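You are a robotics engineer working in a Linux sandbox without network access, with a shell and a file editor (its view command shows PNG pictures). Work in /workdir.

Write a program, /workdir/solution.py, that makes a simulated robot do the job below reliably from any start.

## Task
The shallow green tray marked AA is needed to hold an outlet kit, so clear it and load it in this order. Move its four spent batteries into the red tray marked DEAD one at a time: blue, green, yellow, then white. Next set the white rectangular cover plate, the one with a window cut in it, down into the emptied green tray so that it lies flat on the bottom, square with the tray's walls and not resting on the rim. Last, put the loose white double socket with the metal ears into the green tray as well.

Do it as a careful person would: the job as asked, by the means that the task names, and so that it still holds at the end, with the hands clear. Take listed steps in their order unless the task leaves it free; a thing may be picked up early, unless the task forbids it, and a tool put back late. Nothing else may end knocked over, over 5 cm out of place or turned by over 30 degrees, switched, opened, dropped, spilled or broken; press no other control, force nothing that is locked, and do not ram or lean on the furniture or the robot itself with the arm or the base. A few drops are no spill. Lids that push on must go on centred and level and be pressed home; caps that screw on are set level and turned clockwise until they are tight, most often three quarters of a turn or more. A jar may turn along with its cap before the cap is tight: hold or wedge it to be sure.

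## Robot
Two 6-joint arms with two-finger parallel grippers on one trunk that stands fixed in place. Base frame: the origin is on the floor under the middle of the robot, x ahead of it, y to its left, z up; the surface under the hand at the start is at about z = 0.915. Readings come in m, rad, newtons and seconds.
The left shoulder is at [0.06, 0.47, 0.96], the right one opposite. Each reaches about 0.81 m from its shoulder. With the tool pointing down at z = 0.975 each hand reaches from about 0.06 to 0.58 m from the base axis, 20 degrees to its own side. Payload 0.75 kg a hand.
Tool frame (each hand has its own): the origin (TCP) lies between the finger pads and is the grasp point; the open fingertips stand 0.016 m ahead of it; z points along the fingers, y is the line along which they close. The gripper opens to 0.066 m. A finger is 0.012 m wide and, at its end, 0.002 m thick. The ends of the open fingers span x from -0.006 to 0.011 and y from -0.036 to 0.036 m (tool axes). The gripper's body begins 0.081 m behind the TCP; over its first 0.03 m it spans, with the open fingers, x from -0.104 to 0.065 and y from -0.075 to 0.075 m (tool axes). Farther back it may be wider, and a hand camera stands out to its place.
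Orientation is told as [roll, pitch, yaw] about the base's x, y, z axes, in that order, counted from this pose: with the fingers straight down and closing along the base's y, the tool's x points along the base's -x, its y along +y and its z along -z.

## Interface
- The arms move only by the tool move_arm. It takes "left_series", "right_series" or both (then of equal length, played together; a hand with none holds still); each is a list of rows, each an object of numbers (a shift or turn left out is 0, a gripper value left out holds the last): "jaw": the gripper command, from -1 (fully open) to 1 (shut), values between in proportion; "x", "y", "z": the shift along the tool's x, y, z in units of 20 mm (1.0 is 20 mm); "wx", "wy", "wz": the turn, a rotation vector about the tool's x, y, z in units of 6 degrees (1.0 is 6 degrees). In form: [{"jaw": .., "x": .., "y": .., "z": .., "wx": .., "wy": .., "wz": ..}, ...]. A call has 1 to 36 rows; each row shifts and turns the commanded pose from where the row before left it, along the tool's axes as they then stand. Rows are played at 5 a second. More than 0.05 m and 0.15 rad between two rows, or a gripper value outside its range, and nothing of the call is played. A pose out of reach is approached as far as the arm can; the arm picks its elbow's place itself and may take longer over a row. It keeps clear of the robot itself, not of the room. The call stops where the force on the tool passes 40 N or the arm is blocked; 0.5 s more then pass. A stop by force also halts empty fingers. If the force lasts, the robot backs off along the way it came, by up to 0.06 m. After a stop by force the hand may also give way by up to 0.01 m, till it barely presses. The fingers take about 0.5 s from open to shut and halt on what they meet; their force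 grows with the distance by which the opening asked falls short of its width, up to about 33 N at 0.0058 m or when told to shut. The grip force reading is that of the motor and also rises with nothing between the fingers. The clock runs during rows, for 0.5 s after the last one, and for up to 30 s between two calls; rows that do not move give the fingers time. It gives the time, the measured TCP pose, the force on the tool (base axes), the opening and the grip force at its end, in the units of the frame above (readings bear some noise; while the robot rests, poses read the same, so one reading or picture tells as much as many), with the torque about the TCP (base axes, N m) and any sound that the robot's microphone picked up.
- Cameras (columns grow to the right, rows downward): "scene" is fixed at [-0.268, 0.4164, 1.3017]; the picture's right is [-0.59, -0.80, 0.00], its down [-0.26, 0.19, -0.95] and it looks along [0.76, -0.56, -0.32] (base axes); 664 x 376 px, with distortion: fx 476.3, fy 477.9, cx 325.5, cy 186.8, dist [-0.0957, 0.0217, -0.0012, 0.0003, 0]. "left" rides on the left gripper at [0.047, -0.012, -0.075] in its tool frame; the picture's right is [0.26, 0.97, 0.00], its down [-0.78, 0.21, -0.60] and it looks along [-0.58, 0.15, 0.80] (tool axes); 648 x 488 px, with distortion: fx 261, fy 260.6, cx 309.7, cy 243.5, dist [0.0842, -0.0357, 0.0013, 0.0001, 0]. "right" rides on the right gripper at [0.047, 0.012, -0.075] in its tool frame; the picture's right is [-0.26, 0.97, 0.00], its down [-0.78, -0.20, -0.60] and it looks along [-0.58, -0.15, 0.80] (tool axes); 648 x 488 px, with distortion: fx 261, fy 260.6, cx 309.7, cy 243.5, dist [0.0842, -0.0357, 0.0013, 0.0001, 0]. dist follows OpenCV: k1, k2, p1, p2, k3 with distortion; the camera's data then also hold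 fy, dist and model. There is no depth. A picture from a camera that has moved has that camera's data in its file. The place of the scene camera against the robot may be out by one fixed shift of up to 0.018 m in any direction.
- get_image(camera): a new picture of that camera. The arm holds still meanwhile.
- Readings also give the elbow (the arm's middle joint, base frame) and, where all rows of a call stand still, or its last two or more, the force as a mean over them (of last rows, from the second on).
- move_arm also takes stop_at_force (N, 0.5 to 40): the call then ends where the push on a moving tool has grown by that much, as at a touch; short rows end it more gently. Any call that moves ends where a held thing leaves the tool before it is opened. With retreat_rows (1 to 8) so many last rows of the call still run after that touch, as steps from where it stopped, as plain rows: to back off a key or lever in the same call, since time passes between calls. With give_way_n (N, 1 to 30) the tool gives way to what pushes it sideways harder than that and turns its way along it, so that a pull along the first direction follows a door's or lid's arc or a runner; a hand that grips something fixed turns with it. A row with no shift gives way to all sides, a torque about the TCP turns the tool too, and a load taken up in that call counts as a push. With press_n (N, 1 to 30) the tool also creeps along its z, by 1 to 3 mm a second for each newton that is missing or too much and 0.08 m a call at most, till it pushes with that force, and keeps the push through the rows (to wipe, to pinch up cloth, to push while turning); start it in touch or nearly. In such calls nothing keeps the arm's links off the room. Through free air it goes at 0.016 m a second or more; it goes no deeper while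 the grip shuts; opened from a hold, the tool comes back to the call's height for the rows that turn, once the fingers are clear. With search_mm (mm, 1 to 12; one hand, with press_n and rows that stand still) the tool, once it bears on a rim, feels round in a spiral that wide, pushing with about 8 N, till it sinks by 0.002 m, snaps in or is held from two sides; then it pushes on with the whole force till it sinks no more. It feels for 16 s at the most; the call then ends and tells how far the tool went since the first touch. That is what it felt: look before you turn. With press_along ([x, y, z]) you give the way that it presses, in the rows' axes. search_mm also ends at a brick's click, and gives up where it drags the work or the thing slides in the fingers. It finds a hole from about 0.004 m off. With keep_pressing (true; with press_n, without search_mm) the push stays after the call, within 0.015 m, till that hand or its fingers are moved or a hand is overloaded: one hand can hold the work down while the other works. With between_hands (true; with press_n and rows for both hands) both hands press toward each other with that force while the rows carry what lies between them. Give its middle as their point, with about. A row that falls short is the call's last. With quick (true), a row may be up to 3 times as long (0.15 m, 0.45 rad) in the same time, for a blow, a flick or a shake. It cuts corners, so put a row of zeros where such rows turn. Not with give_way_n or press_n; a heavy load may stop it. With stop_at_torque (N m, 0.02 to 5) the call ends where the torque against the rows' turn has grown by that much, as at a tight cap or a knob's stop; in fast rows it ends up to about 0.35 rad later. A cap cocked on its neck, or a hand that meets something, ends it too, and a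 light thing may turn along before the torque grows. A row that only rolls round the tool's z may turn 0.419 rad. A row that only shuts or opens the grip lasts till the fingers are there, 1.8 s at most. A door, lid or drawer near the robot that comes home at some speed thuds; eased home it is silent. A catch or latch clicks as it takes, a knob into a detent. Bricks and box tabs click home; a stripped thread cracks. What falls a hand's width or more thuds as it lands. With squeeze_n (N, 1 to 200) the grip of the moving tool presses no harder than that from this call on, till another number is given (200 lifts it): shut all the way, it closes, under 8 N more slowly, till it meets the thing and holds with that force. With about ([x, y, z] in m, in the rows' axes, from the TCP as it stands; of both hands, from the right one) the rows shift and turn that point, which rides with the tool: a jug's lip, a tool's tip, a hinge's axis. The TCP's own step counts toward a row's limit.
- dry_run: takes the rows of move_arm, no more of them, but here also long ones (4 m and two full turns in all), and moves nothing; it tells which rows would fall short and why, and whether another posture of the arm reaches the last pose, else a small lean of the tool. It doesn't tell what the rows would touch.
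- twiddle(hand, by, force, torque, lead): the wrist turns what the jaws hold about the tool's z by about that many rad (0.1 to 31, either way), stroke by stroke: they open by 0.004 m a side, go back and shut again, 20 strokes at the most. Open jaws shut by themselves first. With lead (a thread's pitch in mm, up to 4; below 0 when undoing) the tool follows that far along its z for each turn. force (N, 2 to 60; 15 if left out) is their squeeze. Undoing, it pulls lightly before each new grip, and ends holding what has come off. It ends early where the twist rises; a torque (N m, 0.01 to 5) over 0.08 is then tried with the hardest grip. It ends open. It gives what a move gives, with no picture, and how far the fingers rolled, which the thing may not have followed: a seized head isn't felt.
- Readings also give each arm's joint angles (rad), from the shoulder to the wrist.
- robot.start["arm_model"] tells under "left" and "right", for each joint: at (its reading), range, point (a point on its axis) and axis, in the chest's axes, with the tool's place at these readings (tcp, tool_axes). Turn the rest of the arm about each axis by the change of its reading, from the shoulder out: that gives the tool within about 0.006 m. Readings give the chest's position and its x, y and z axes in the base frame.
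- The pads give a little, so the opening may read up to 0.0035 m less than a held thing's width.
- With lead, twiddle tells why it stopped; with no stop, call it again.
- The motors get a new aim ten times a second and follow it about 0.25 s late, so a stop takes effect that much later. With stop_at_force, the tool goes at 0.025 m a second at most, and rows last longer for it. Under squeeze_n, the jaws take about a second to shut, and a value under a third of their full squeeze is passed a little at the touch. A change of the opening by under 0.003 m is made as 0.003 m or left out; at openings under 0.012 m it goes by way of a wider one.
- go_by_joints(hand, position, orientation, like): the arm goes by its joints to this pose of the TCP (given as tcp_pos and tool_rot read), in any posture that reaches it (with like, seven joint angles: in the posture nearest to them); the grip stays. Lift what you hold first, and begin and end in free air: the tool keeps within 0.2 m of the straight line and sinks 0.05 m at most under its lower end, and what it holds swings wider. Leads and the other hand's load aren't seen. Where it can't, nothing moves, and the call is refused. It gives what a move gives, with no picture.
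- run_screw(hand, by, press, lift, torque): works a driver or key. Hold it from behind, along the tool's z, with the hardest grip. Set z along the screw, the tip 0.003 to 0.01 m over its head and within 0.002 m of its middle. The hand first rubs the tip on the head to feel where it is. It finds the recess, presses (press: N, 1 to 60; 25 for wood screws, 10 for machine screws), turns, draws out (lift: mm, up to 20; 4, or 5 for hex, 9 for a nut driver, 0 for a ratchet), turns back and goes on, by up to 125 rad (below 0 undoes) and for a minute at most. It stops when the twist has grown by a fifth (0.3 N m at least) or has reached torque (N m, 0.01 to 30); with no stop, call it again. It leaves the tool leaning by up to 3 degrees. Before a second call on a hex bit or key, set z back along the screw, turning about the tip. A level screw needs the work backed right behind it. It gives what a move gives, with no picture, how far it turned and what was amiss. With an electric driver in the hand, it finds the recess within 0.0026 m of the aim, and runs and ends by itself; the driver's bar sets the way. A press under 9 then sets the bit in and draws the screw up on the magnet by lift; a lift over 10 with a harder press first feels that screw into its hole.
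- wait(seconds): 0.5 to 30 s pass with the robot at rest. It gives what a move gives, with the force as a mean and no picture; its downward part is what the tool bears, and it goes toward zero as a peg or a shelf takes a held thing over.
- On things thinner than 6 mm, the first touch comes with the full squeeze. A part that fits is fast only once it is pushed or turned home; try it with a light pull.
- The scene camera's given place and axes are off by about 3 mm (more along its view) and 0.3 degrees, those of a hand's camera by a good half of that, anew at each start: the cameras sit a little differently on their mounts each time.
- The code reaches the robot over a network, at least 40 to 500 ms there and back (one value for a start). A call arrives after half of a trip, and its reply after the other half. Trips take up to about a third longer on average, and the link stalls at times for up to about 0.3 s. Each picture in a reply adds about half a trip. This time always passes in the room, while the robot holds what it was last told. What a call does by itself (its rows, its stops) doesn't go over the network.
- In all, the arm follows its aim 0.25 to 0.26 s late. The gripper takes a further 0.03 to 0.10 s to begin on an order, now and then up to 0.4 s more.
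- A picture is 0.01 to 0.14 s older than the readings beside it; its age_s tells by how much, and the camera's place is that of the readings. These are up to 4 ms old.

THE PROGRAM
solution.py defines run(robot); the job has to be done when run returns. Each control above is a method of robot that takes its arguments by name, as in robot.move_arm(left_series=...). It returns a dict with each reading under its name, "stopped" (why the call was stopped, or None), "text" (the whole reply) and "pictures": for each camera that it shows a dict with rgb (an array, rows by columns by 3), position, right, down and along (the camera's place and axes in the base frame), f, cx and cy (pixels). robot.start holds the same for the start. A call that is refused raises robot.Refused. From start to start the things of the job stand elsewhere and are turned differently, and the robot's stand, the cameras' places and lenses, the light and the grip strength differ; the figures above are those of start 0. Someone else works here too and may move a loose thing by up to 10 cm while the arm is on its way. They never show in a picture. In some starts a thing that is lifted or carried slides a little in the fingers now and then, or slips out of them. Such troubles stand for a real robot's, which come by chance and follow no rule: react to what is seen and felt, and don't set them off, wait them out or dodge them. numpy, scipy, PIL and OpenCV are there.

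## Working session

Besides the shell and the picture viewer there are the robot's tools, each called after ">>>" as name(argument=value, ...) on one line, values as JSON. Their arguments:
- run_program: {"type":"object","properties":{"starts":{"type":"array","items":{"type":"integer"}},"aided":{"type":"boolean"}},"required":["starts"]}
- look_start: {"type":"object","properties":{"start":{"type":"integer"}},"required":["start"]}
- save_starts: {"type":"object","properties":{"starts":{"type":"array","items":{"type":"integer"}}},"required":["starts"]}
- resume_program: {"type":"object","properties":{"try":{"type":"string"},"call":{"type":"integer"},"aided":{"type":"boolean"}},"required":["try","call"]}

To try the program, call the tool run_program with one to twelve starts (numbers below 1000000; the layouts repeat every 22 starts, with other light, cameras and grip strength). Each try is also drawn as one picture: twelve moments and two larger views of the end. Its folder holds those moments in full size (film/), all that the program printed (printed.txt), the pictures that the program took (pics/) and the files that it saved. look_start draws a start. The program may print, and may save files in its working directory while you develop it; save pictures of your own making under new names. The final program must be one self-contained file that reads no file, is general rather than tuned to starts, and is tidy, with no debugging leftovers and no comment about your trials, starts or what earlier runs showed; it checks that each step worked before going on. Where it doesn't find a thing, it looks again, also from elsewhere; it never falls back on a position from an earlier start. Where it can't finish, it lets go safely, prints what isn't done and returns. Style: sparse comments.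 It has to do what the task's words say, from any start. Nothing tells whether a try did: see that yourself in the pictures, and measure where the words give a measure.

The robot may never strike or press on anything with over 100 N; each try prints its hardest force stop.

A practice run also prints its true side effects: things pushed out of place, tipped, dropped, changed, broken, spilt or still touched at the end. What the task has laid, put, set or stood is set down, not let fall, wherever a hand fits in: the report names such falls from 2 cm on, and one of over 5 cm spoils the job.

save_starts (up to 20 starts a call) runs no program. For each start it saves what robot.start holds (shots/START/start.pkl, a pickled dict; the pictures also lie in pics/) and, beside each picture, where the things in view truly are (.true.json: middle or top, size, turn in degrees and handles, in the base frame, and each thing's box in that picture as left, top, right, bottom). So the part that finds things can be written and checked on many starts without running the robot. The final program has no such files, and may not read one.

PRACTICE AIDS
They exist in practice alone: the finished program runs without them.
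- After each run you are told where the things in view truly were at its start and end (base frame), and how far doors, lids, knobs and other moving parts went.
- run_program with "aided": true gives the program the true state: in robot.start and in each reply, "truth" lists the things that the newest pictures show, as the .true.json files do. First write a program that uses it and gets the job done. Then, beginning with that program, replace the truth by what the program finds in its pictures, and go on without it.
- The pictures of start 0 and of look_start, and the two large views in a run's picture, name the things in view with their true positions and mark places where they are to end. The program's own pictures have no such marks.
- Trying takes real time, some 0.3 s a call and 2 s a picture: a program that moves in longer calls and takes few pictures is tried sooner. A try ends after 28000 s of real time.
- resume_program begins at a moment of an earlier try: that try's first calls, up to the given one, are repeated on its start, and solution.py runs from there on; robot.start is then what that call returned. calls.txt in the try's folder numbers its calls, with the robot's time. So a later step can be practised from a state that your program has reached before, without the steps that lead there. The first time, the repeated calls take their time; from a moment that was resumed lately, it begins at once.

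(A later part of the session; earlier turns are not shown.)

```bash
cd /workdir; cat > lay.py <<'E'
import json,pickle,sys
for s in range(40):
    T={}
    for c in ['scene','left','right']:
        for t in json.load(open(f'shots/{s}/pics/000_{c}.true.json'))['things']:
            k=(t['name'],tuple(t.get('centre',t.get('top'))))
            T[k]=t
    d=pickle.load(open(f'shots/{s}/start.pkl','rb'))
    print('---',s,'L',d['left_tcp_pos'],'R',d['right_tcp_pos'],'cam',d['pictures']['scene']['position'],d['pictures']['scene']['along'],d['chest position'])
    oth=[]
    for k,t in T.items():
        if t['name'] in('AA battery','parts bin','cover plate','spare outlet'):
            if s<24: print('   ',t['name'],k[1],t['size'],t['yaw'],t.get('tilt'))
        else: oth.append((t['name'],k[1]))
    if s<4: print(oth)
E
python3 lay.py
```

```text
--- 0 L [0.3077, 0.1766, 1.1424] R [0.3003, -0.4702, 1.1583] cam [-0.268   0.4164  1.3017] [ 0.7611 -0.5628 -0.3225] [-0.0001, -0.0001, 0.9601]
    AA battery (0.456, 0.039, 0.926) [0.048, 0.014, 0.014] 122.0 15
    parts bin (0.348, 0.23, 0.935) [0.1, 0.09, 0.04] 42.0 0
    AA battery (0.48, 0.054, 0.926) [0.048, 0.014, 0.014] 122.0 15
    AA battery (0.504, 0.069, 0.926) [0.048, 0.014, 0.014] 122.0 15
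    AA battery (0.528, 0.083, 0.926) [0.048, 0.014, 0.014] 122.0 15
    cover plate (0.374, -0.092, 0.917) [0.07, 0.114, 0.005] -62.0 0
    spare outlet (0.338, -0.001, 0.928) [0.034, 0.104, 0.026] -92.0 0
    parts bin (0.49, 0.061, 0.926) [0.13, 0.09, 0.022] 32.0 0
[('aa bin', (0.49, 0.061, 0.919)), ('wiring box', (0.59, 0.2, 0.95)), ('battery tester slider', (0.62, 0.038, 0.942)), ('voltage pen', (0.576, 0.357, 0.925)), ('battery tester', (0.63, 0.08, 0.93)), ('warm white light bulb', (0.657, -0.486, 0.942)), ('splicing stand', (0.61, -0.34, 0.932)), ('voltage pen power key', (0.572, 0.41, 0.937))]
--- 1 L [0.2813, 0.0727, 1.1404] R [0.3003, -0.1886, 1.1419] cam [0.6162 0.7174 1.3031] [-0.3002 -0.9023 -0.3094] [-0.0001, -0.0, 0.9599]
    AA battery (0.387, -0.073, 0.926) [0.048, 0.014, 0.014] 119.0 15
    parts bin (0.415, 0.195, 0.935) [0.1, 0.09, 0.04] -16.0 0
    AA battery (0.412, -0.06, 0.926) [0.048, 0.014, 0.014] 119.0 15
    AA battery (0.436, -0.046, 0.926) [0.048, 0.014, 0.014] 119.0 15
    AA battery (0.461, -0.032, 0.926) [0.048, 0.014, 0.014] 119.0 15
    cover plate (0.482, -0.211, 0.917) [0.07, 0.114, 0.005] -37.0 0
    spare outlet (0.311, 0.096, 0.928) [0.034, 0.104, 0.026] 78.0 0
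    parts bin (0.422, -0.053, 0.926) [0.13, 0.09, 0.022] 29.0 0
[('aa bin', (0.422, -0.053, 0.919)), ('nine volt battery', (0.58, -0.19, 0.923)), ('outlet tester', (0.581, -0.067, 0.933)), ('wiring box', (0.59, 0.2, 0.95)), ('battery tester slider', (0.62, 0.038, 0.942)), ('splicing stand', (0.61, -0.34, 0.932)), ('battery tester', (0.63, 0.08, 0.93)), ('smoke alarm test button', (0.67, -0.23, 0.945))]
--- 2 L [0.3036, 0.1839, 1.1418] R [0.2821, -0.0696, 1.1411] cam [0.5564 1.0297 1.5312] [-0.2048 -0.869  -0.4503] [0.0, -0.0001, 0.9599]
    AA battery (0.413, 0.146, 0.926) [0.048, 0.014, 0.014] 26.0 15
    parts bin (0.4, 0.261, 0.935) [0.1, 0.09, 0.04] 173.0 0
    AA battery (0.425, 0.121, 0.926) [0.048, 0.014, 0.014] 26.0 15
    AA battery (0.437, 0.095, 0.926) [0.048, 0.014, 0.014] 26.0 15
    AA battery (0.449, 0.07, 0.926) [0.048, 0.014, 0.014] 26.0 15
    cover plate (0.302, -0.163, 0.917) [0.07, 0.114, 0.005] 161.0 0
    spare outlet (0.251, 0.103, 0.928) [0.034, 0.104, 0.026] -155.0 0
    parts bin (0.431, 0.11, 0.926) [0.13, 0.09, 0.022] -64.0 0
[('aa bin', (0.431, 0.11, 0.919)), ('wiring box', (0.54, 0.25, 0.95)), ('outlet tester', (0.531, -0.017, 0.933)), ('nine volt battery', (0.53, -0.14, 0.923)), ('battery tester slider', (0.57, 0.088, 0.942)), ('battery tester', (0.58, 0.13, 0.93)), ('voltage pen', (0.526, 0.407, 0.925)), ('smoke alarm test button', (0.62, -0.18, 0.945))]
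--- 3 L [0.3974, 0.469, 1.1384] R [0.3159, -0.275, 1.1425] cam [0.939  0.6889 1.3112] [-0.7077 -0.667  -0.233 ] [-0.0, 0.0001, 0.96]
    AA battery (0.512, -0.114, 0.926) [0.048, 0.014, 0.014] -92.0 15
    parts bin (0.393, 0.091, 0.935) [0.1, 0.09, 0.04] -17.0 0
    AA battery (0.484, -0.113, 0.926) [0.048, 0.014, 0.014] -92.0 15
    AA battery (0.456, -0.112, 0.926) [0.048, 0.014, 0.014] -92.0 15
    AA battery (0.428, -0.111, 0.926) [0.048, 0.014, 0.014] -92.0 15
    cover plate (0.341, -0.326, 0.917) [0.07, 0.114, 0.005] -102.0 0
    spare outlet (0.328, -0.142, 0.928) [0.034, 0.104, 0.026] 99.0 0
    parts bin (0.472, -0.113, 0.926) [0.13, 0.09, 0.022] 178.0 0
[('aa bin', (0.472, -0.113, 0.919)), ('battery pack', (0.61, 0.45, 0.941)), ('outlet tester', (0.581, -0.217, 0.933)), ('voltage pen power key', (0.572, 0.26, 0.937)), ('nine volt battery', (0.58, -0.34, 0.923)), ('voltage pen', (0.576, 0.207, 0.925)), ('shade carton', (0.66, 0.735, 1.065)), ('plaid scarf', (0.663, 0.744, 1.094))]
--- 4 L [0.2642, 0.121, 1.1416] R [0.2619, -0.1258, 1.141] cam [0.7363 0.5822 1.2861] [-0.572  -0.7711 -0.2795] [0.0003, -0.0, 0.96]
    AA battery (0.488, -0.011, 0.926) [0.048, 0.014, 0.014] -96.0 15
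    parts bin (0.308, 0.193, 0.935) [0.1, 0.09, 0.04] -92.0 0
    AA battery (0.46, -0.008, 0.926) [0.048, 0.014, 0.014] -96.0 15
    AA battery (0.432, -0.006, 0.926) [0.048, 0.014, 0.014] -96.0 15
    AA battery (0.404, -0.003, 0.926) [0.048, 0.014, 0.014] -96.0 15
    cover plate (0.276, -0.258, 0.917) [0.07, 0.114, 0.005] -139.0 0
    spare outlet (0.268, 0.066, 0.928) [0.034, 0.104, 0.026] -53.0 0
    parts bin (0.448, -0.008, 0.926) [0.13, 0.09, 0.022] 174.0 0
--- 5 L [0.2726, 0.226, 1.142] R [0.2841, -0.0592, 1.1397] cam [0.1221 1.2111 1.4657] [ 0.2035 -0.909  -0.3638] [0.0001, 0.0001, 0.9601]
    AA battery (0.463, 0.08, 0.926) [0.048, 0.014, 0.014] 175.0 15
    parts bin (0.406, 0.386, 0.935) [0.1, 0.09, 0.04] -116.0 0
    AA battery (0.466, 0.108, 0.926) [0.048, 0.014, 0.014] 175.0 15
    AA battery (0.468, 0.136, 0.926) [0.048, 0.014, 0.014] 175.0 15
    AA battery (0.471, 0.163, 0.926) [0.048, 0.014, 0.014] 175.0 15
    cover plate (0.443, -0.15, 0.917) [0.07, 0.114, 0.005] -44.0 0
    spare outlet (0.389, 0.252, 0.928) [0.034, 0.104, 0.026] 66.0 0
    parts bin (0.466, 0.12, 0.926) [0.13, 0.09, 0.022] 85.0 0
--- 6 L [0.2811, 0.217, 1.1426] R [0.3004, -0.4702, 1.1585] cam [ 0.4931 -0.8476  1.4315] [-0.1842  0.8956 -0.4049] [-0.0, -0.0, 0.96]
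    AA battery (0.43, 0.123, 0.926) [0.048, 0.014, 0.014] 90.0 15
    parts bin (0.368, 0.303, 0.935) [0.1, 0.09, 0.04] 132.0 0
    AA battery (0.458, 0.123, 0.926) [0.048, 0.014, 0.014] 90.0 15
    AA battery (0.486, 0.123, 0.926) [0.048, 0.014, 0.014] 90.0 15
    AA battery (0.514, 0.123, 0.926) [0.048, 0.014, 0.014] 90.0 15
    cover plate (0.444, -0.119, 0.917) [0.07, 0.114, 0.005] 121.0 0
    spare outlet (0.287, -0.033, 0.928) [0.034, 0.104, 0.026] -172.0 0
    parts bin (0.47, 0.124, 0.926) [0.13, 0.09, 0.022] 0.0 0
    parts bin (0.66, -0.52, 0.93) [0.15, 0.15, 0.03] -90.0 0
--- 7 L [0.2603, 0.1289, 1.1413] R [0.267, -0.1146, 1.1412] cam [0.2657 0.691  1.1997] [ 0.0269 -0.9814 -0.1903] [0.0, 0.0001, 0.9599]
    AA battery (0.359, -0.024, 0.926) [0.048, 0.014, 0.014] 87.0 15
    parts bin (0.387, 0.124, 0.935) [0.1, 0.09, 0.04] -139.0 0
    AA battery (0.387, -0.026, 0.926) [0.048, 0.014, 0.014] 87.0 15
    AA battery (0.415, -0.028, 0.926) [0.048, 0.014, 0.014] 87.0 15
    AA battery (0.443, -0.029, 0.926) [0.048, 0.014, 0.014] 87.0 15
    cover plate (0.326, -0.203, 0.917) [0.07, 0.114, 0.005] -144.0 0
    spare outlet (0.277, 0.139, 0.928) [0.034, 0.104, 0.026] 173.0 0
    parts bin (0.399, -0.026, 0.926) [0.13, 0.09, 0.022] -3.0 0
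--- 8 L [0.2624, 0.1238, 1.1419] R [0.2808, -0.0735, 1.1405] cam [0.802  0.638  1.3935] [-0.5234 -0.7222 -0.4521] [-0.0001, 0.0, 0.96]
    AA battery (0.451, 0.048, 0.926) [0.048, 0.014, 0.014] 81.0 15
    parts bin (0.47, 0.28, 0.935) [0.1, 0.09, 0.04] -60.0 0
    AA battery (0.479, 0.043, 0.926) [0.048, 0.014, 0.014] 81.0 15
    AA battery (0.506, 0.039, 0.926) [0.048, 0.014, 0.014] 81.0 15
    AA battery (0.534, 0.034, 0.926) [0.048, 0.014, 0.014] 81.0 15
    cover plate (0.376, -0.242, 0.917) [0.07, 0.114, 0.005] -66.0 0
    spare outlet (0.358, 0.101, 0.928) [0.034, 0.104, 0.026] 4.0 0
    parts bin (0.491, 0.042, 0.926) [0.13, 0.09, 0.022] -9.0 0
--- 9 L [0.2769, 0.0884, 1.1405] R [0.2974, -0.1931, 1.1425] cam [ 0.4297 -0.769   1.3843] [-0.123   0.8714 -0.4748] [0.0, -0.0001, 0.96]
    AA battery (0.398, -0.072, 0.926) [0.048, 0.014, 0.014] 92.0 15
    parts bin (0.311, 0.078, 0.935) [0.1, 0.09, 0.04] 155.0 0
    AA battery (0.426, -0.071, 0.926) [0.048, 0.014, 0.014] 92.0 15
    AA battery (0.454, -0.07, 0.926) [0.048, 0.014, 0.014] 92.0 15
    AA battery (0.482, -0.069, 0.926) [0.048, 0.014, 0.014] 92.0 15
    cover plate (0.351, -0.27, 0.917) [0.07, 0.114, 0.005] -34.0 0
    spare outlet (0.303, -0.051, 0.928) [0.034, 0.104, 0.026] 174.0 0
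    parts bin (0.438, -0.07, 0.926) [0.13, 0.09, 0.022] 2.0 0
--- 10 L [0.2614, 0.127, 1.1415] R [0.273, -0.0973, 1.1413] cam [0.7625 0.6981 1.3012] [-0.519  -0.7959 -0.3117] [0.0002, -0.0001, 0.9598]
    AA battery (0.45, 0.085, 0.926) [0.048, 0.014, 0.014] 41.0 15
    parts bin (0.403, 0.287, 0.935) [0.1, 0.09, 0.04] 57.0 0
    AA battery (0.468, 0.064, 0.926) [0.048, 0.014, 0.014] 41.0 15
    AA battery (0.487, 0.043, 0.926) [0.048, 0.014, 0.014] 41.0 15
    AA battery (0.505, 0.022, 0.926) [0.048, 0.014, 0.014] 41.0 15
    cover plate (0.344, -0.138, 0.917) [0.07, 0.114, 0.005] 125.0 0
    spare outlet (0.344, 0.096, 0.928) [0.034, 0.104, 0.026] -3.0 0
    parts bin (0.477, 0.055, 0.926) [0.13, 0.09, 0.022] -49.0 0
--- 11 L [0.3972, 0.4694, 1.1381] R [0.2916, -0.2022, 1.1419] cam [0.8843 0.701  1.3831] [-0.6559 -0.69   -0.3062] [-0.0001, -0.0001, 0.96]
    AA battery (0.415, -0.068, 0.926) [0.048, 0.014, 0.014] 60.0 15
    parts bin (0.364, 0.069, 0.935) [0.1, 0.09, 0.04] 58.0 0
    AA battery (0.439, -0.082, 0.926) [0.048, 0.014, 0.014] 60.0 15
    AA battery (0.463, -0.097, 0.926) [0.048, 0.014, 0.014] 60.0 15
    AA battery (0.487, -0.111, 0.926) [0.048, 0.014, 0.014] 60.0 15
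    cover plate (0.371, -0.275, 0.917) [0.07, 0.114, 0.005] 105.0 0
    spare outlet (0.298, -0.09, 0.928) [0.034, 0.104, 0.026] -38.0 0
    parts bin (0.45, -0.088, 0.926) [0.13, 0.09, 0.022] -30.0 0
--- 12 L [0.2771, 0.0877, 1.1413] R [0.3058, -0.1783, 1.1417] cam [ 0.4334 -0.7276  1.3299] [-0.2103  0.8906 -0.4033] [0.0, 0.0, 0.9598]
    AA battery (0.344, -0.054, 0.926) [0.048, 0.014, 0.014] 119.0 15
    parts bin (0.354, 0.217, 0.935) [0.1, 0.09, 0.04] -69.0 0
    AA battery (0.369, -0.041, 0.926) [0.048, 0.014, 0.014] 119.0 15
    AA battery (0.393, -0.027, 0.926) [0.048, 0.014, 0.014] 119.0 15
    AA battery (0.418, -0.014, 0.926) [0.048, 0.014, 0.014] 119.0 15
    cover plate (0.358, -0.207, 0.917) [0.07, 0.114, 0.005] -20.0 0
    spare outlet (0.294, 0.094, 0.928) [0.034, 0.104, 0.026] 64.0 0
    parts bin (0.379, -0.034, 0.926) [0.13, 0.09, 0.022] 29.0 0
--- 13 L [0.3969, 0.4704, 1.1368] R [0.2899, -0.2032, 1.1425] cam [-0.7305 -0.5152  1.295 ] [ 0.8792  0.4336 -0.1973] [-0.0001, 0.0, 0.9599]
    AA battery (0.409, -0.06, 0.926) [0.048, 0.014, 0.014] 0.0 15
    parts bin (0.382, 0.128, 0.935) [0.1, 0.09, 0.04] 71.0 0
    AA battery (0.409, -0.088, 0.926) [0.048, 0.014, 0.014] 0.0 15
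    AA battery (0.409, -0.116, 0.926) [0.048, 0.014, 0.014] 0.0 15
    AA battery (0.409, -0.144, 0.926) [0.048, 0.014, 0.014] 0.0 15
    cover plate (0.265, -0.259, 0.917) [0.07, 0.114, 0.005] 171.0 0
    spare outlet (0.299, -0.086, 0.928) [0.034, 0.104, 0.026] -117.0 0
    parts bin (0.41, -0.1, 0.926) [0.13, 0.09, 0.022] -90.0 0
--- 14 L [0.2808, 0.0752, 1.1406] R [0.2916, -0.2008, 1.142] cam [ 0.1816 -0.6803  1.2249] [ 0.287   0.9293 -0.2322] [-0.0002, -0.0001, 0.9601]
    AA battery (0.448, -0.079, 0.926) [0.048, 0.014, 0.014] 93.0 15
    parts bin (0.369, 0.143, 0.935) [0.1, 0.09, 0.04] 104.0 0
    AA battery (0.476, -0.077, 0.926) [0.048, 0.014, 0.014] 93.0 15
    AA battery (0.504, -0.076, 0.926) [0.048, 0.014, 0.014] 93.0 15
    AA battery (0.532, -0.074, 0.926) [0.048, 0.014, 0.014] 93.0 15
    cover plate (0.38, -0.181, 0.917) [0.07, 0.114, 0.005] 86.0 0
    spare outlet (0.358, -0.008, 0.928) [0.034, 0.104, 0.026] -26.0 0
    parts bin (0.488, -0.076, 0.926) [0.13, 0.09, 0.022] 3.0 0
--- 15 L [0.2821, 0.0719, 1.1401] R [0.297, -0.1932, 1.1418] cam [0.856  0.48   1.3203] [-0.6731 -0.6699 -0.3134] [-0.0, 0.0, 0.9599]
    AA battery (0.468, -0.047, 0.926) [0.048, 0.014, 0.014] -12.0 15
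    parts bin (0.355, 0.155, 0.935) [0.1, 0.09, 0.04] 106.0 0
    AA battery (0.462, -0.074, 0.926) [0.048, 0.014, 0.014] -12.0 15
    AA battery (0.456, -0.101, 0.926) [0.048, 0.014, 0.014] -12.0 15
    AA battery (0.45, -0.129, 0.926) [0.048, 0.014, 0.014] -12.0 15
    cover plate (0.372, -0.29, 0.917) [0.07, 0.114, 0.005] 54.0 0
    spare outlet (0.34, 0.055, 0.928) [0.034, 0.104, 0.026] -97.0 0
    parts bin (0.46, -0.086, 0.926) [0.13, 0.09, 0.022] -102.0 0
--- 16 L [0.3, 0.1896, 1.1415] R [0.2844, -0.0591, 1.1392] cam [0.3231 0.8172 1.2117] [ 0.0638 -0.9761 -0.2079] [0.0, -0.0001, 0.9599]
    AA battery (0.457, 0.085, 0.926) [0.048, 0.014, 0.014] 57.0 15
    parts bin (0.435, 0.281, 0.935) [0.1, 0.09, 0.04] -112.0 0
    AA battery (0.48, 0.07, 0.926) [0.048, 0.014, 0.014] 57.0 15
    AA battery (0.504, 0.055, 0.926) [0.048, 0.014, 0.014] 57.0 15
    AA battery (0.528, 0.04, 0.926) [0.048, 0.014, 0.014] 57.0 15
    cover plate (0.391, -0.191, 0.917) [0.07, 0.114, 0.005] -50.0 0
    spare outlet (0.286, 0.071, 0.928) [0.034, 0.104, 0.026] -5.0 0
    parts bin (0.491, 0.064, 0.926) [0.13, 0.09, 0.022] -33.0 0
--- 17 L [0.3971, 0.4708, 1.1368] R [0.2783, -0.219, 1.1423] cam [0.7846 0.8011 1.3216] [-0.5128 -0.82   -0.2543] [-0.0001, 0.0001, 0.96]
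    AA battery (0.479, -0.164, 0.926) [0.048, 0.014, 0.014] -179.0 15
    parts bin (0.439, 0.116, 0.935) [0.1, 0.09, 0.04] -138.0 0
    AA battery (0.478, -0.136, 0.926) [0.048, 0.014, 0.014] -179.0 15
    AA battery (0.477, -0.108, 0.926) [0.048, 0.014, 0.014] -179.0 15
    AA battery (0.477, -0.08, 0.926) [0.048, 0.014, 0.014] -179.0 15
    cover plate (0.343, -0.217, 0.917) [0.07, 0.114, 0.005] 122.0 0
    spare outlet (0.301, -0.054, 0.928) [0.034, 0.104, 0.026] 172.0 0
    parts bin (0.477, -0.124, 0.926) [0.13, 0.09, 0.022] 91.0 0
--- 18 L [0.2963, 0.1948, 1.1416] R [0.2817, -0.0702, 1.1406] cam [ 0.3075 -0.6493  1.2324] [ 0.0969  0.961  -0.2589] [0.0, 0.0, 0.96]
    AA battery (0.451, 0.048, 0.926) [0.048, 0.014, 0.014] 112.0 15
    parts bin (0.425, 0.203, 0.935) [0.1, 0.09, 0.04] -80.0 0
    AA battery (0.477, 0.059, 0.926) [0.048, 0.014, 0.014] 112.0 15
    AA battery (0.503, 0.069, 0.926) [0.048, 0.014, 0.014] 112.0 15
    AA battery (0.529, 0.08, 0.926) [0.048, 0.014, 0.014] 112.0 15
    cover plate (0.338, -0.112, 0.917) [0.07, 0.114, 0.005] 53.0 0
    spare outlet (0.339, 0.025, 0.928) [0.034, 0.104, 0.026] -69.0 0
    parts bin (0.488, 0.064, 0.926) [0.13, 0.09, 0.022] 22.0 0
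--- 19 L [0.2641, 0.121, 1.1407] R [0.2705, -0.1053, 1.1413] cam [0.6632 0.5843 1.3028] [-0.4813 -0.8196 -0.3108] [0.0001, 0.0, 0.9601]
    AA battery (0.411, 0.051, 0.926) [0.048, 0.014, 0.014] -1.0 15
    parts bin (0.262, 0.132, 0.935) [0.1, 0.09, 0.04] 3.0 0
    AA battery (0.41, 0.023, 0.926) [0.048, 0.014, 0.014] -1.0 15
    AA battery (0.41, -0.005, 0.926) [0.048, 0.014, 0.014] -1.0 15
    AA battery (0.41, -0.033, 0.926) [0.048, 0.014, 0.014] -1.0 15
    cover plate (0.422, -0.218, 0.917) [0.07, 0.114, 0.005] -178.0 0
    spare outlet (0.28, -0.032, 0.928) [0.034, 0.104, 0.026] -93.0 0
    parts bin (0.411, 0.011, 0.926) [0.13, 0.09, 0.022] -91.0 0
--- 20 L [0.3971, 0.4696, 1.137] R [0.2829, -0.2137, 1.1422] cam [0.8631 0.6896 1.4073] [-0.6457 -0.6878 -0.3318] [-0.0001, -0.0, 0.96]
    AA battery (0.479, -0.099, 0.926) [0.048, 0.014, 0.014] -73.0 15
    parts bin (0.295, 0.074, 0.935) [0.1, 0.09, 0.04] -178.0 0
    AA battery (0.452, -0.108, 0.926) [0.048, 0.014, 0.014] -73.0 15
    AA battery (0.426, -0.116, 0.926) [0.048, 0.014, 0.014] -73.0 15
    AA battery (0.399, -0.124, 0.926) [0.048, 0.014, 0.014] -73.0 15
    cover plate (0.342, -0.255, 0.917) [0.07, 0.114, 0.005] -78.0 0
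    spare outlet (0.298, -0.143, 0.928) [0.034, 0.104, 0.026] 70.0 0
    parts bin (0.441, -0.112, 0.926) [0.13, 0.09, 0.022] -163.0 0
--- 21 L [0.3975, 0.4701, 1.1369] R [0.3169, -0.2729, 1.1423] cam [ 0.4855 -0.8782  1.303 ] [-0.146   0.9166 -0.3721] [0.0001, 0.0001, 0.96]
    AA battery (0.439, -0.185, 0.926) [0.048, 0.014, 0.014] 19.0 15
    parts bin (0.389, 0.154, 0.935) [0.1, 0.09, 0.04] 53.0 0
    AA battery (0.448, -0.212, 0.926) [0.048, 0.014, 0.014] 19.0 15
    AA battery (0.457, -0.238, 0.926) [0.048, 0.014, 0.014] 19.0 15
    AA battery (0.466, -0.265, 0.926) [0.048, 0.014, 0.014] 19.0 15
    cover plate (0.456, -0.371, 0.917) [0.07, 0.114, 0.005] 74.0 0
    spare outlet (0.394, -0.023, 0.928) [0.034, 0.104, 0.026] -166.0 0
    parts bin (0.453, -0.223, 0.926) [0.13, 0.09, 0.022] -71.0 0
--- 22 L [0.304, 0.1823, 1.1422] R [0.283, -0.0659, 1.1404] cam [0.4366 0.7759 1.2393] [-0.0674 -0.9685 -0.2399] [-0.0, -0.0001, 0.9599]
    AA battery (0.456, 0.039, 0.926) [0.048, 0.014, 0.014] 121.0 15
    parts bin (0.348, 0.23, 0.935) [0.1, 0.09, 0.04] 42.0 0
    AA battery (0.48, 0.054, 0.926) [0.048, 0.014, 0.014] 121.0 15
    AA battery (0.504, 0.069, 0.926) [0.048, 0.014, 0.014] 121.0 15
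    AA battery (0.528, 0.083, 0.926) [0.048, 0.014, 0.014] 121.0 15
    cover plate (0.374, -0.092, 0.917) [0.07, 0.114, 0.005] -62.0 0
    spare outlet (0.338, -0.001, 0.928) [0.034, 0.104, 0.026] -92.0 0
    parts bin (0.49, 0.061, 0.926) [0.13, 0.09, 0.022] 31.0 0
--- 23 L [0.2658, 0.1171, 1.1412] R [0.2705, -0.1044, 1.1413] cam [0.2522 0.7805 1.2179] [ 0.0893 -0.9765 -0.1963] [0.0, 0.0, 0.9599]
    AA battery (0.387, -0.073, 0.926) [0.048, 0.014, 0.014] 119.0 15
    parts bin (0.415, 0.195, 0.935) [0.1, 0.09, 0.04] -16.0 0
    AA battery (0.412, -0.06, 0.926) [0.048, 0.014, 0.014] 119.0 15
    AA battery (0.436, -0.046, 0.926) [0.048, 0.014, 0.014] 119.0 15
    AA battery (0.461, -0.032, 0.926) [0.048, 0.014, 0.014] 119.0 15
    cover plate (0.482, -0.211, 0.917) [0.07, 0.114, 0.005] -38.0 0
    spare outlet (0.311, 0.096, 0.928) [0.034, 0.104, 0.026] 78.0 0
    parts bin (0.422, -0.053, 0.926) [0.13, 0.09, 0.022] 29.0 0
--- 24 L [0.2782, 0.22, 1.1423] R [0.3006, -0.4701, 1.1585] cam [0.2404 0.7441 1.2674] [ 0.1173 -0.9461 -0.3018] [-0.0002, 0.0, 0.96]
--- 25 L [0.3968, 0.469, 1.1379] R [0.2801, -0.217, 1.1422] cam [-0.3577 -0.423   1.3118] [ 0.8398  0.4469 -0.3082] [-0.0002, 0.0001, 0.96]
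--- 26 L [0.2682, 0.1119, 1.1414] R [0.274, -0.0965, 1.1407] cam [0.218  0.6914 1.2823] [ 0.1605 -0.9342 -0.3185] [0.0, 0.0, 0.9599]
--- 27 L [0.3021, 0.2891, 1.1421] R [0.3008, -0.4698, 1.1582] cam [ 0.0746 -0.8537  1.2826] [ 0.3525  0.906  -0.2343] [-0.0001, -0.0002, 0.96]
--- 28 L [0.2959, 0.1954, 1.1426] R [0.2828, -0.0657, 1.1428] cam [0.8033 0.6857 1.3741] [-0.5598 -0.7293 -0.3932] [-0.0001, 0.0, 0.9601]
--- 29 L [0.2707, 0.106, 1.141] R [0.3111, -0.1698, 1.1415] cam [0.6649 0.915  1.4551] [-0.3412 -0.866  -0.3654] [-0.0001, 0.0, 0.9599]
--- 30 L [0.2645, 0.1197, 1.1417] R [0.269, -0.1098, 1.1413] cam [ 0.148  -0.7328  1.216 ] [ 0.3214  0.9181 -0.2319] [-0.0, 0.0, 0.9599]
--- 31 L [0.3973, 0.4698, 1.1385] R [0.2775, -0.2209, 1.1425] cam [ 0.2789 -0.7929  1.2697] [ 0.0629  0.9461 -0.3177] [-0.0001, -0.0001, 0.96]
--- 32 L [0.3089, 0.1743, 1.142] R [0.3003, -0.4701, 1.1584] cam [0.8124 0.664  1.3021] [-0.591  -0.7463 -0.3062] [-0.0, 0.0, 0.9599]
--- 33 L [0.2805, 0.0748, 1.1406] R [0.299, -0.19, 1.142] cam [-0.224  -0.4825  1.3278] [ 0.7812  0.5029 -0.3699] [0.0, -0.0, 0.9602]
--- 34 L [0.2632, 0.123, 1.1416] R [0.3074, -0.1765, 1.1419] cam [-0.2839 -0.4949  1.3247] [ 0.7687  0.558  -0.3125] [-0.0001, 0.0001, 0.9602]
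--- 35 L [0.3001, 0.4703, 1.1709] R [0.2851, -0.2097, 1.1757] cam [0.8802 0.6494 1.3919] [-0.7251 -0.5978 -0.3418] [0.0, 0.0001, 0.9602]
--- 36 L [0.2762, 0.0898, 1.1408] R [0.3068, -0.1769, 1.1415] cam [0.853  0.4433 1.3685] [-0.6698 -0.6309 -0.3915] [0.0001, 0.0001, 0.96]
--- 37 L [0.3975, 0.4699, 1.1373] R [0.3109, -0.1707, 1.1419] cam [0.6465 0.8277 1.4239] [-0.3276 -0.8689 -0.371 ] [0.0, -0.0, 0.9601]
--- 38 L [0.3035, 0.1838, 1.1414] R [0.2763, -0.0886, 1.1406] cam [0.1815 1.1326 1.3384] [ 0.1671 -0.9537 -0.2499] [-0.0001, -0.0, 0.9599]
--- 39 L [0.2843, 0.0609, 1.1403] R [0.3156, -0.2748, 1.1425] cam [ 0.6447 -0.6775  1.3202] [-0.391   0.8329 -0.3917] [-0.0, -0.0001, 0.9599]
```

```bash
cd /workdir; mkdir -p v; cat > mont.py <<'E'
import sys,cv2,numpy as np
def mont(files,out,cols=3,scale=1.0):
    ims=[cv2.imread(f) if isinstance(f,str) else f for f in files]
    ims=[cv2.resize(i,None,fx=scale,fy=scale,interpolation=cv2.INTER_AREA if scale<1 else cv2.INTER_CUBIC) for i in ims]
    h=max(i.shape[0] for i in ims); w=max(i.shape[1] for i in ims)
    rows=(len(ims)+cols-1)//cols
    M=np.zeros((rows*h,cols*w,3),np.uint8)
    for k,i in enumerate(ims):
        r,c=divmod(k,cols); M[r*h:r*h+i.shape[0],c*w:c*w+i.shape[1]]=i
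        if isinstance(files[k],str): cv2.putText(M,files[k][-28:],(c*w+3,r*h+12),0,0.4,(0,255,255),1)
    cv2.imwrite(out,M)
if __name__=='__main__':
    mont(sys.argv[4:],sys.argv[1],int(sys.argv[2]),float(sys.argv[3]))
E
python3 mont.py v/a.png 3 1 $(for i in 0 1 2 3 4 5 6 7 8 9 10 11; do echo shots/$i/pics/000_scene.png; done)
python3 mont.py v/b.png 3 1 $(for i in 0 1 2 4 5 6 7 8 9; do echo shots/$i/pics/000_left.png; done)
python3 mont.py v/c.png 3 1 $(for i in 1 2 3 4 5 7 8 9 10; do echo shots/$i/pics/000_right.png; done)
```

```text
(no output)
```

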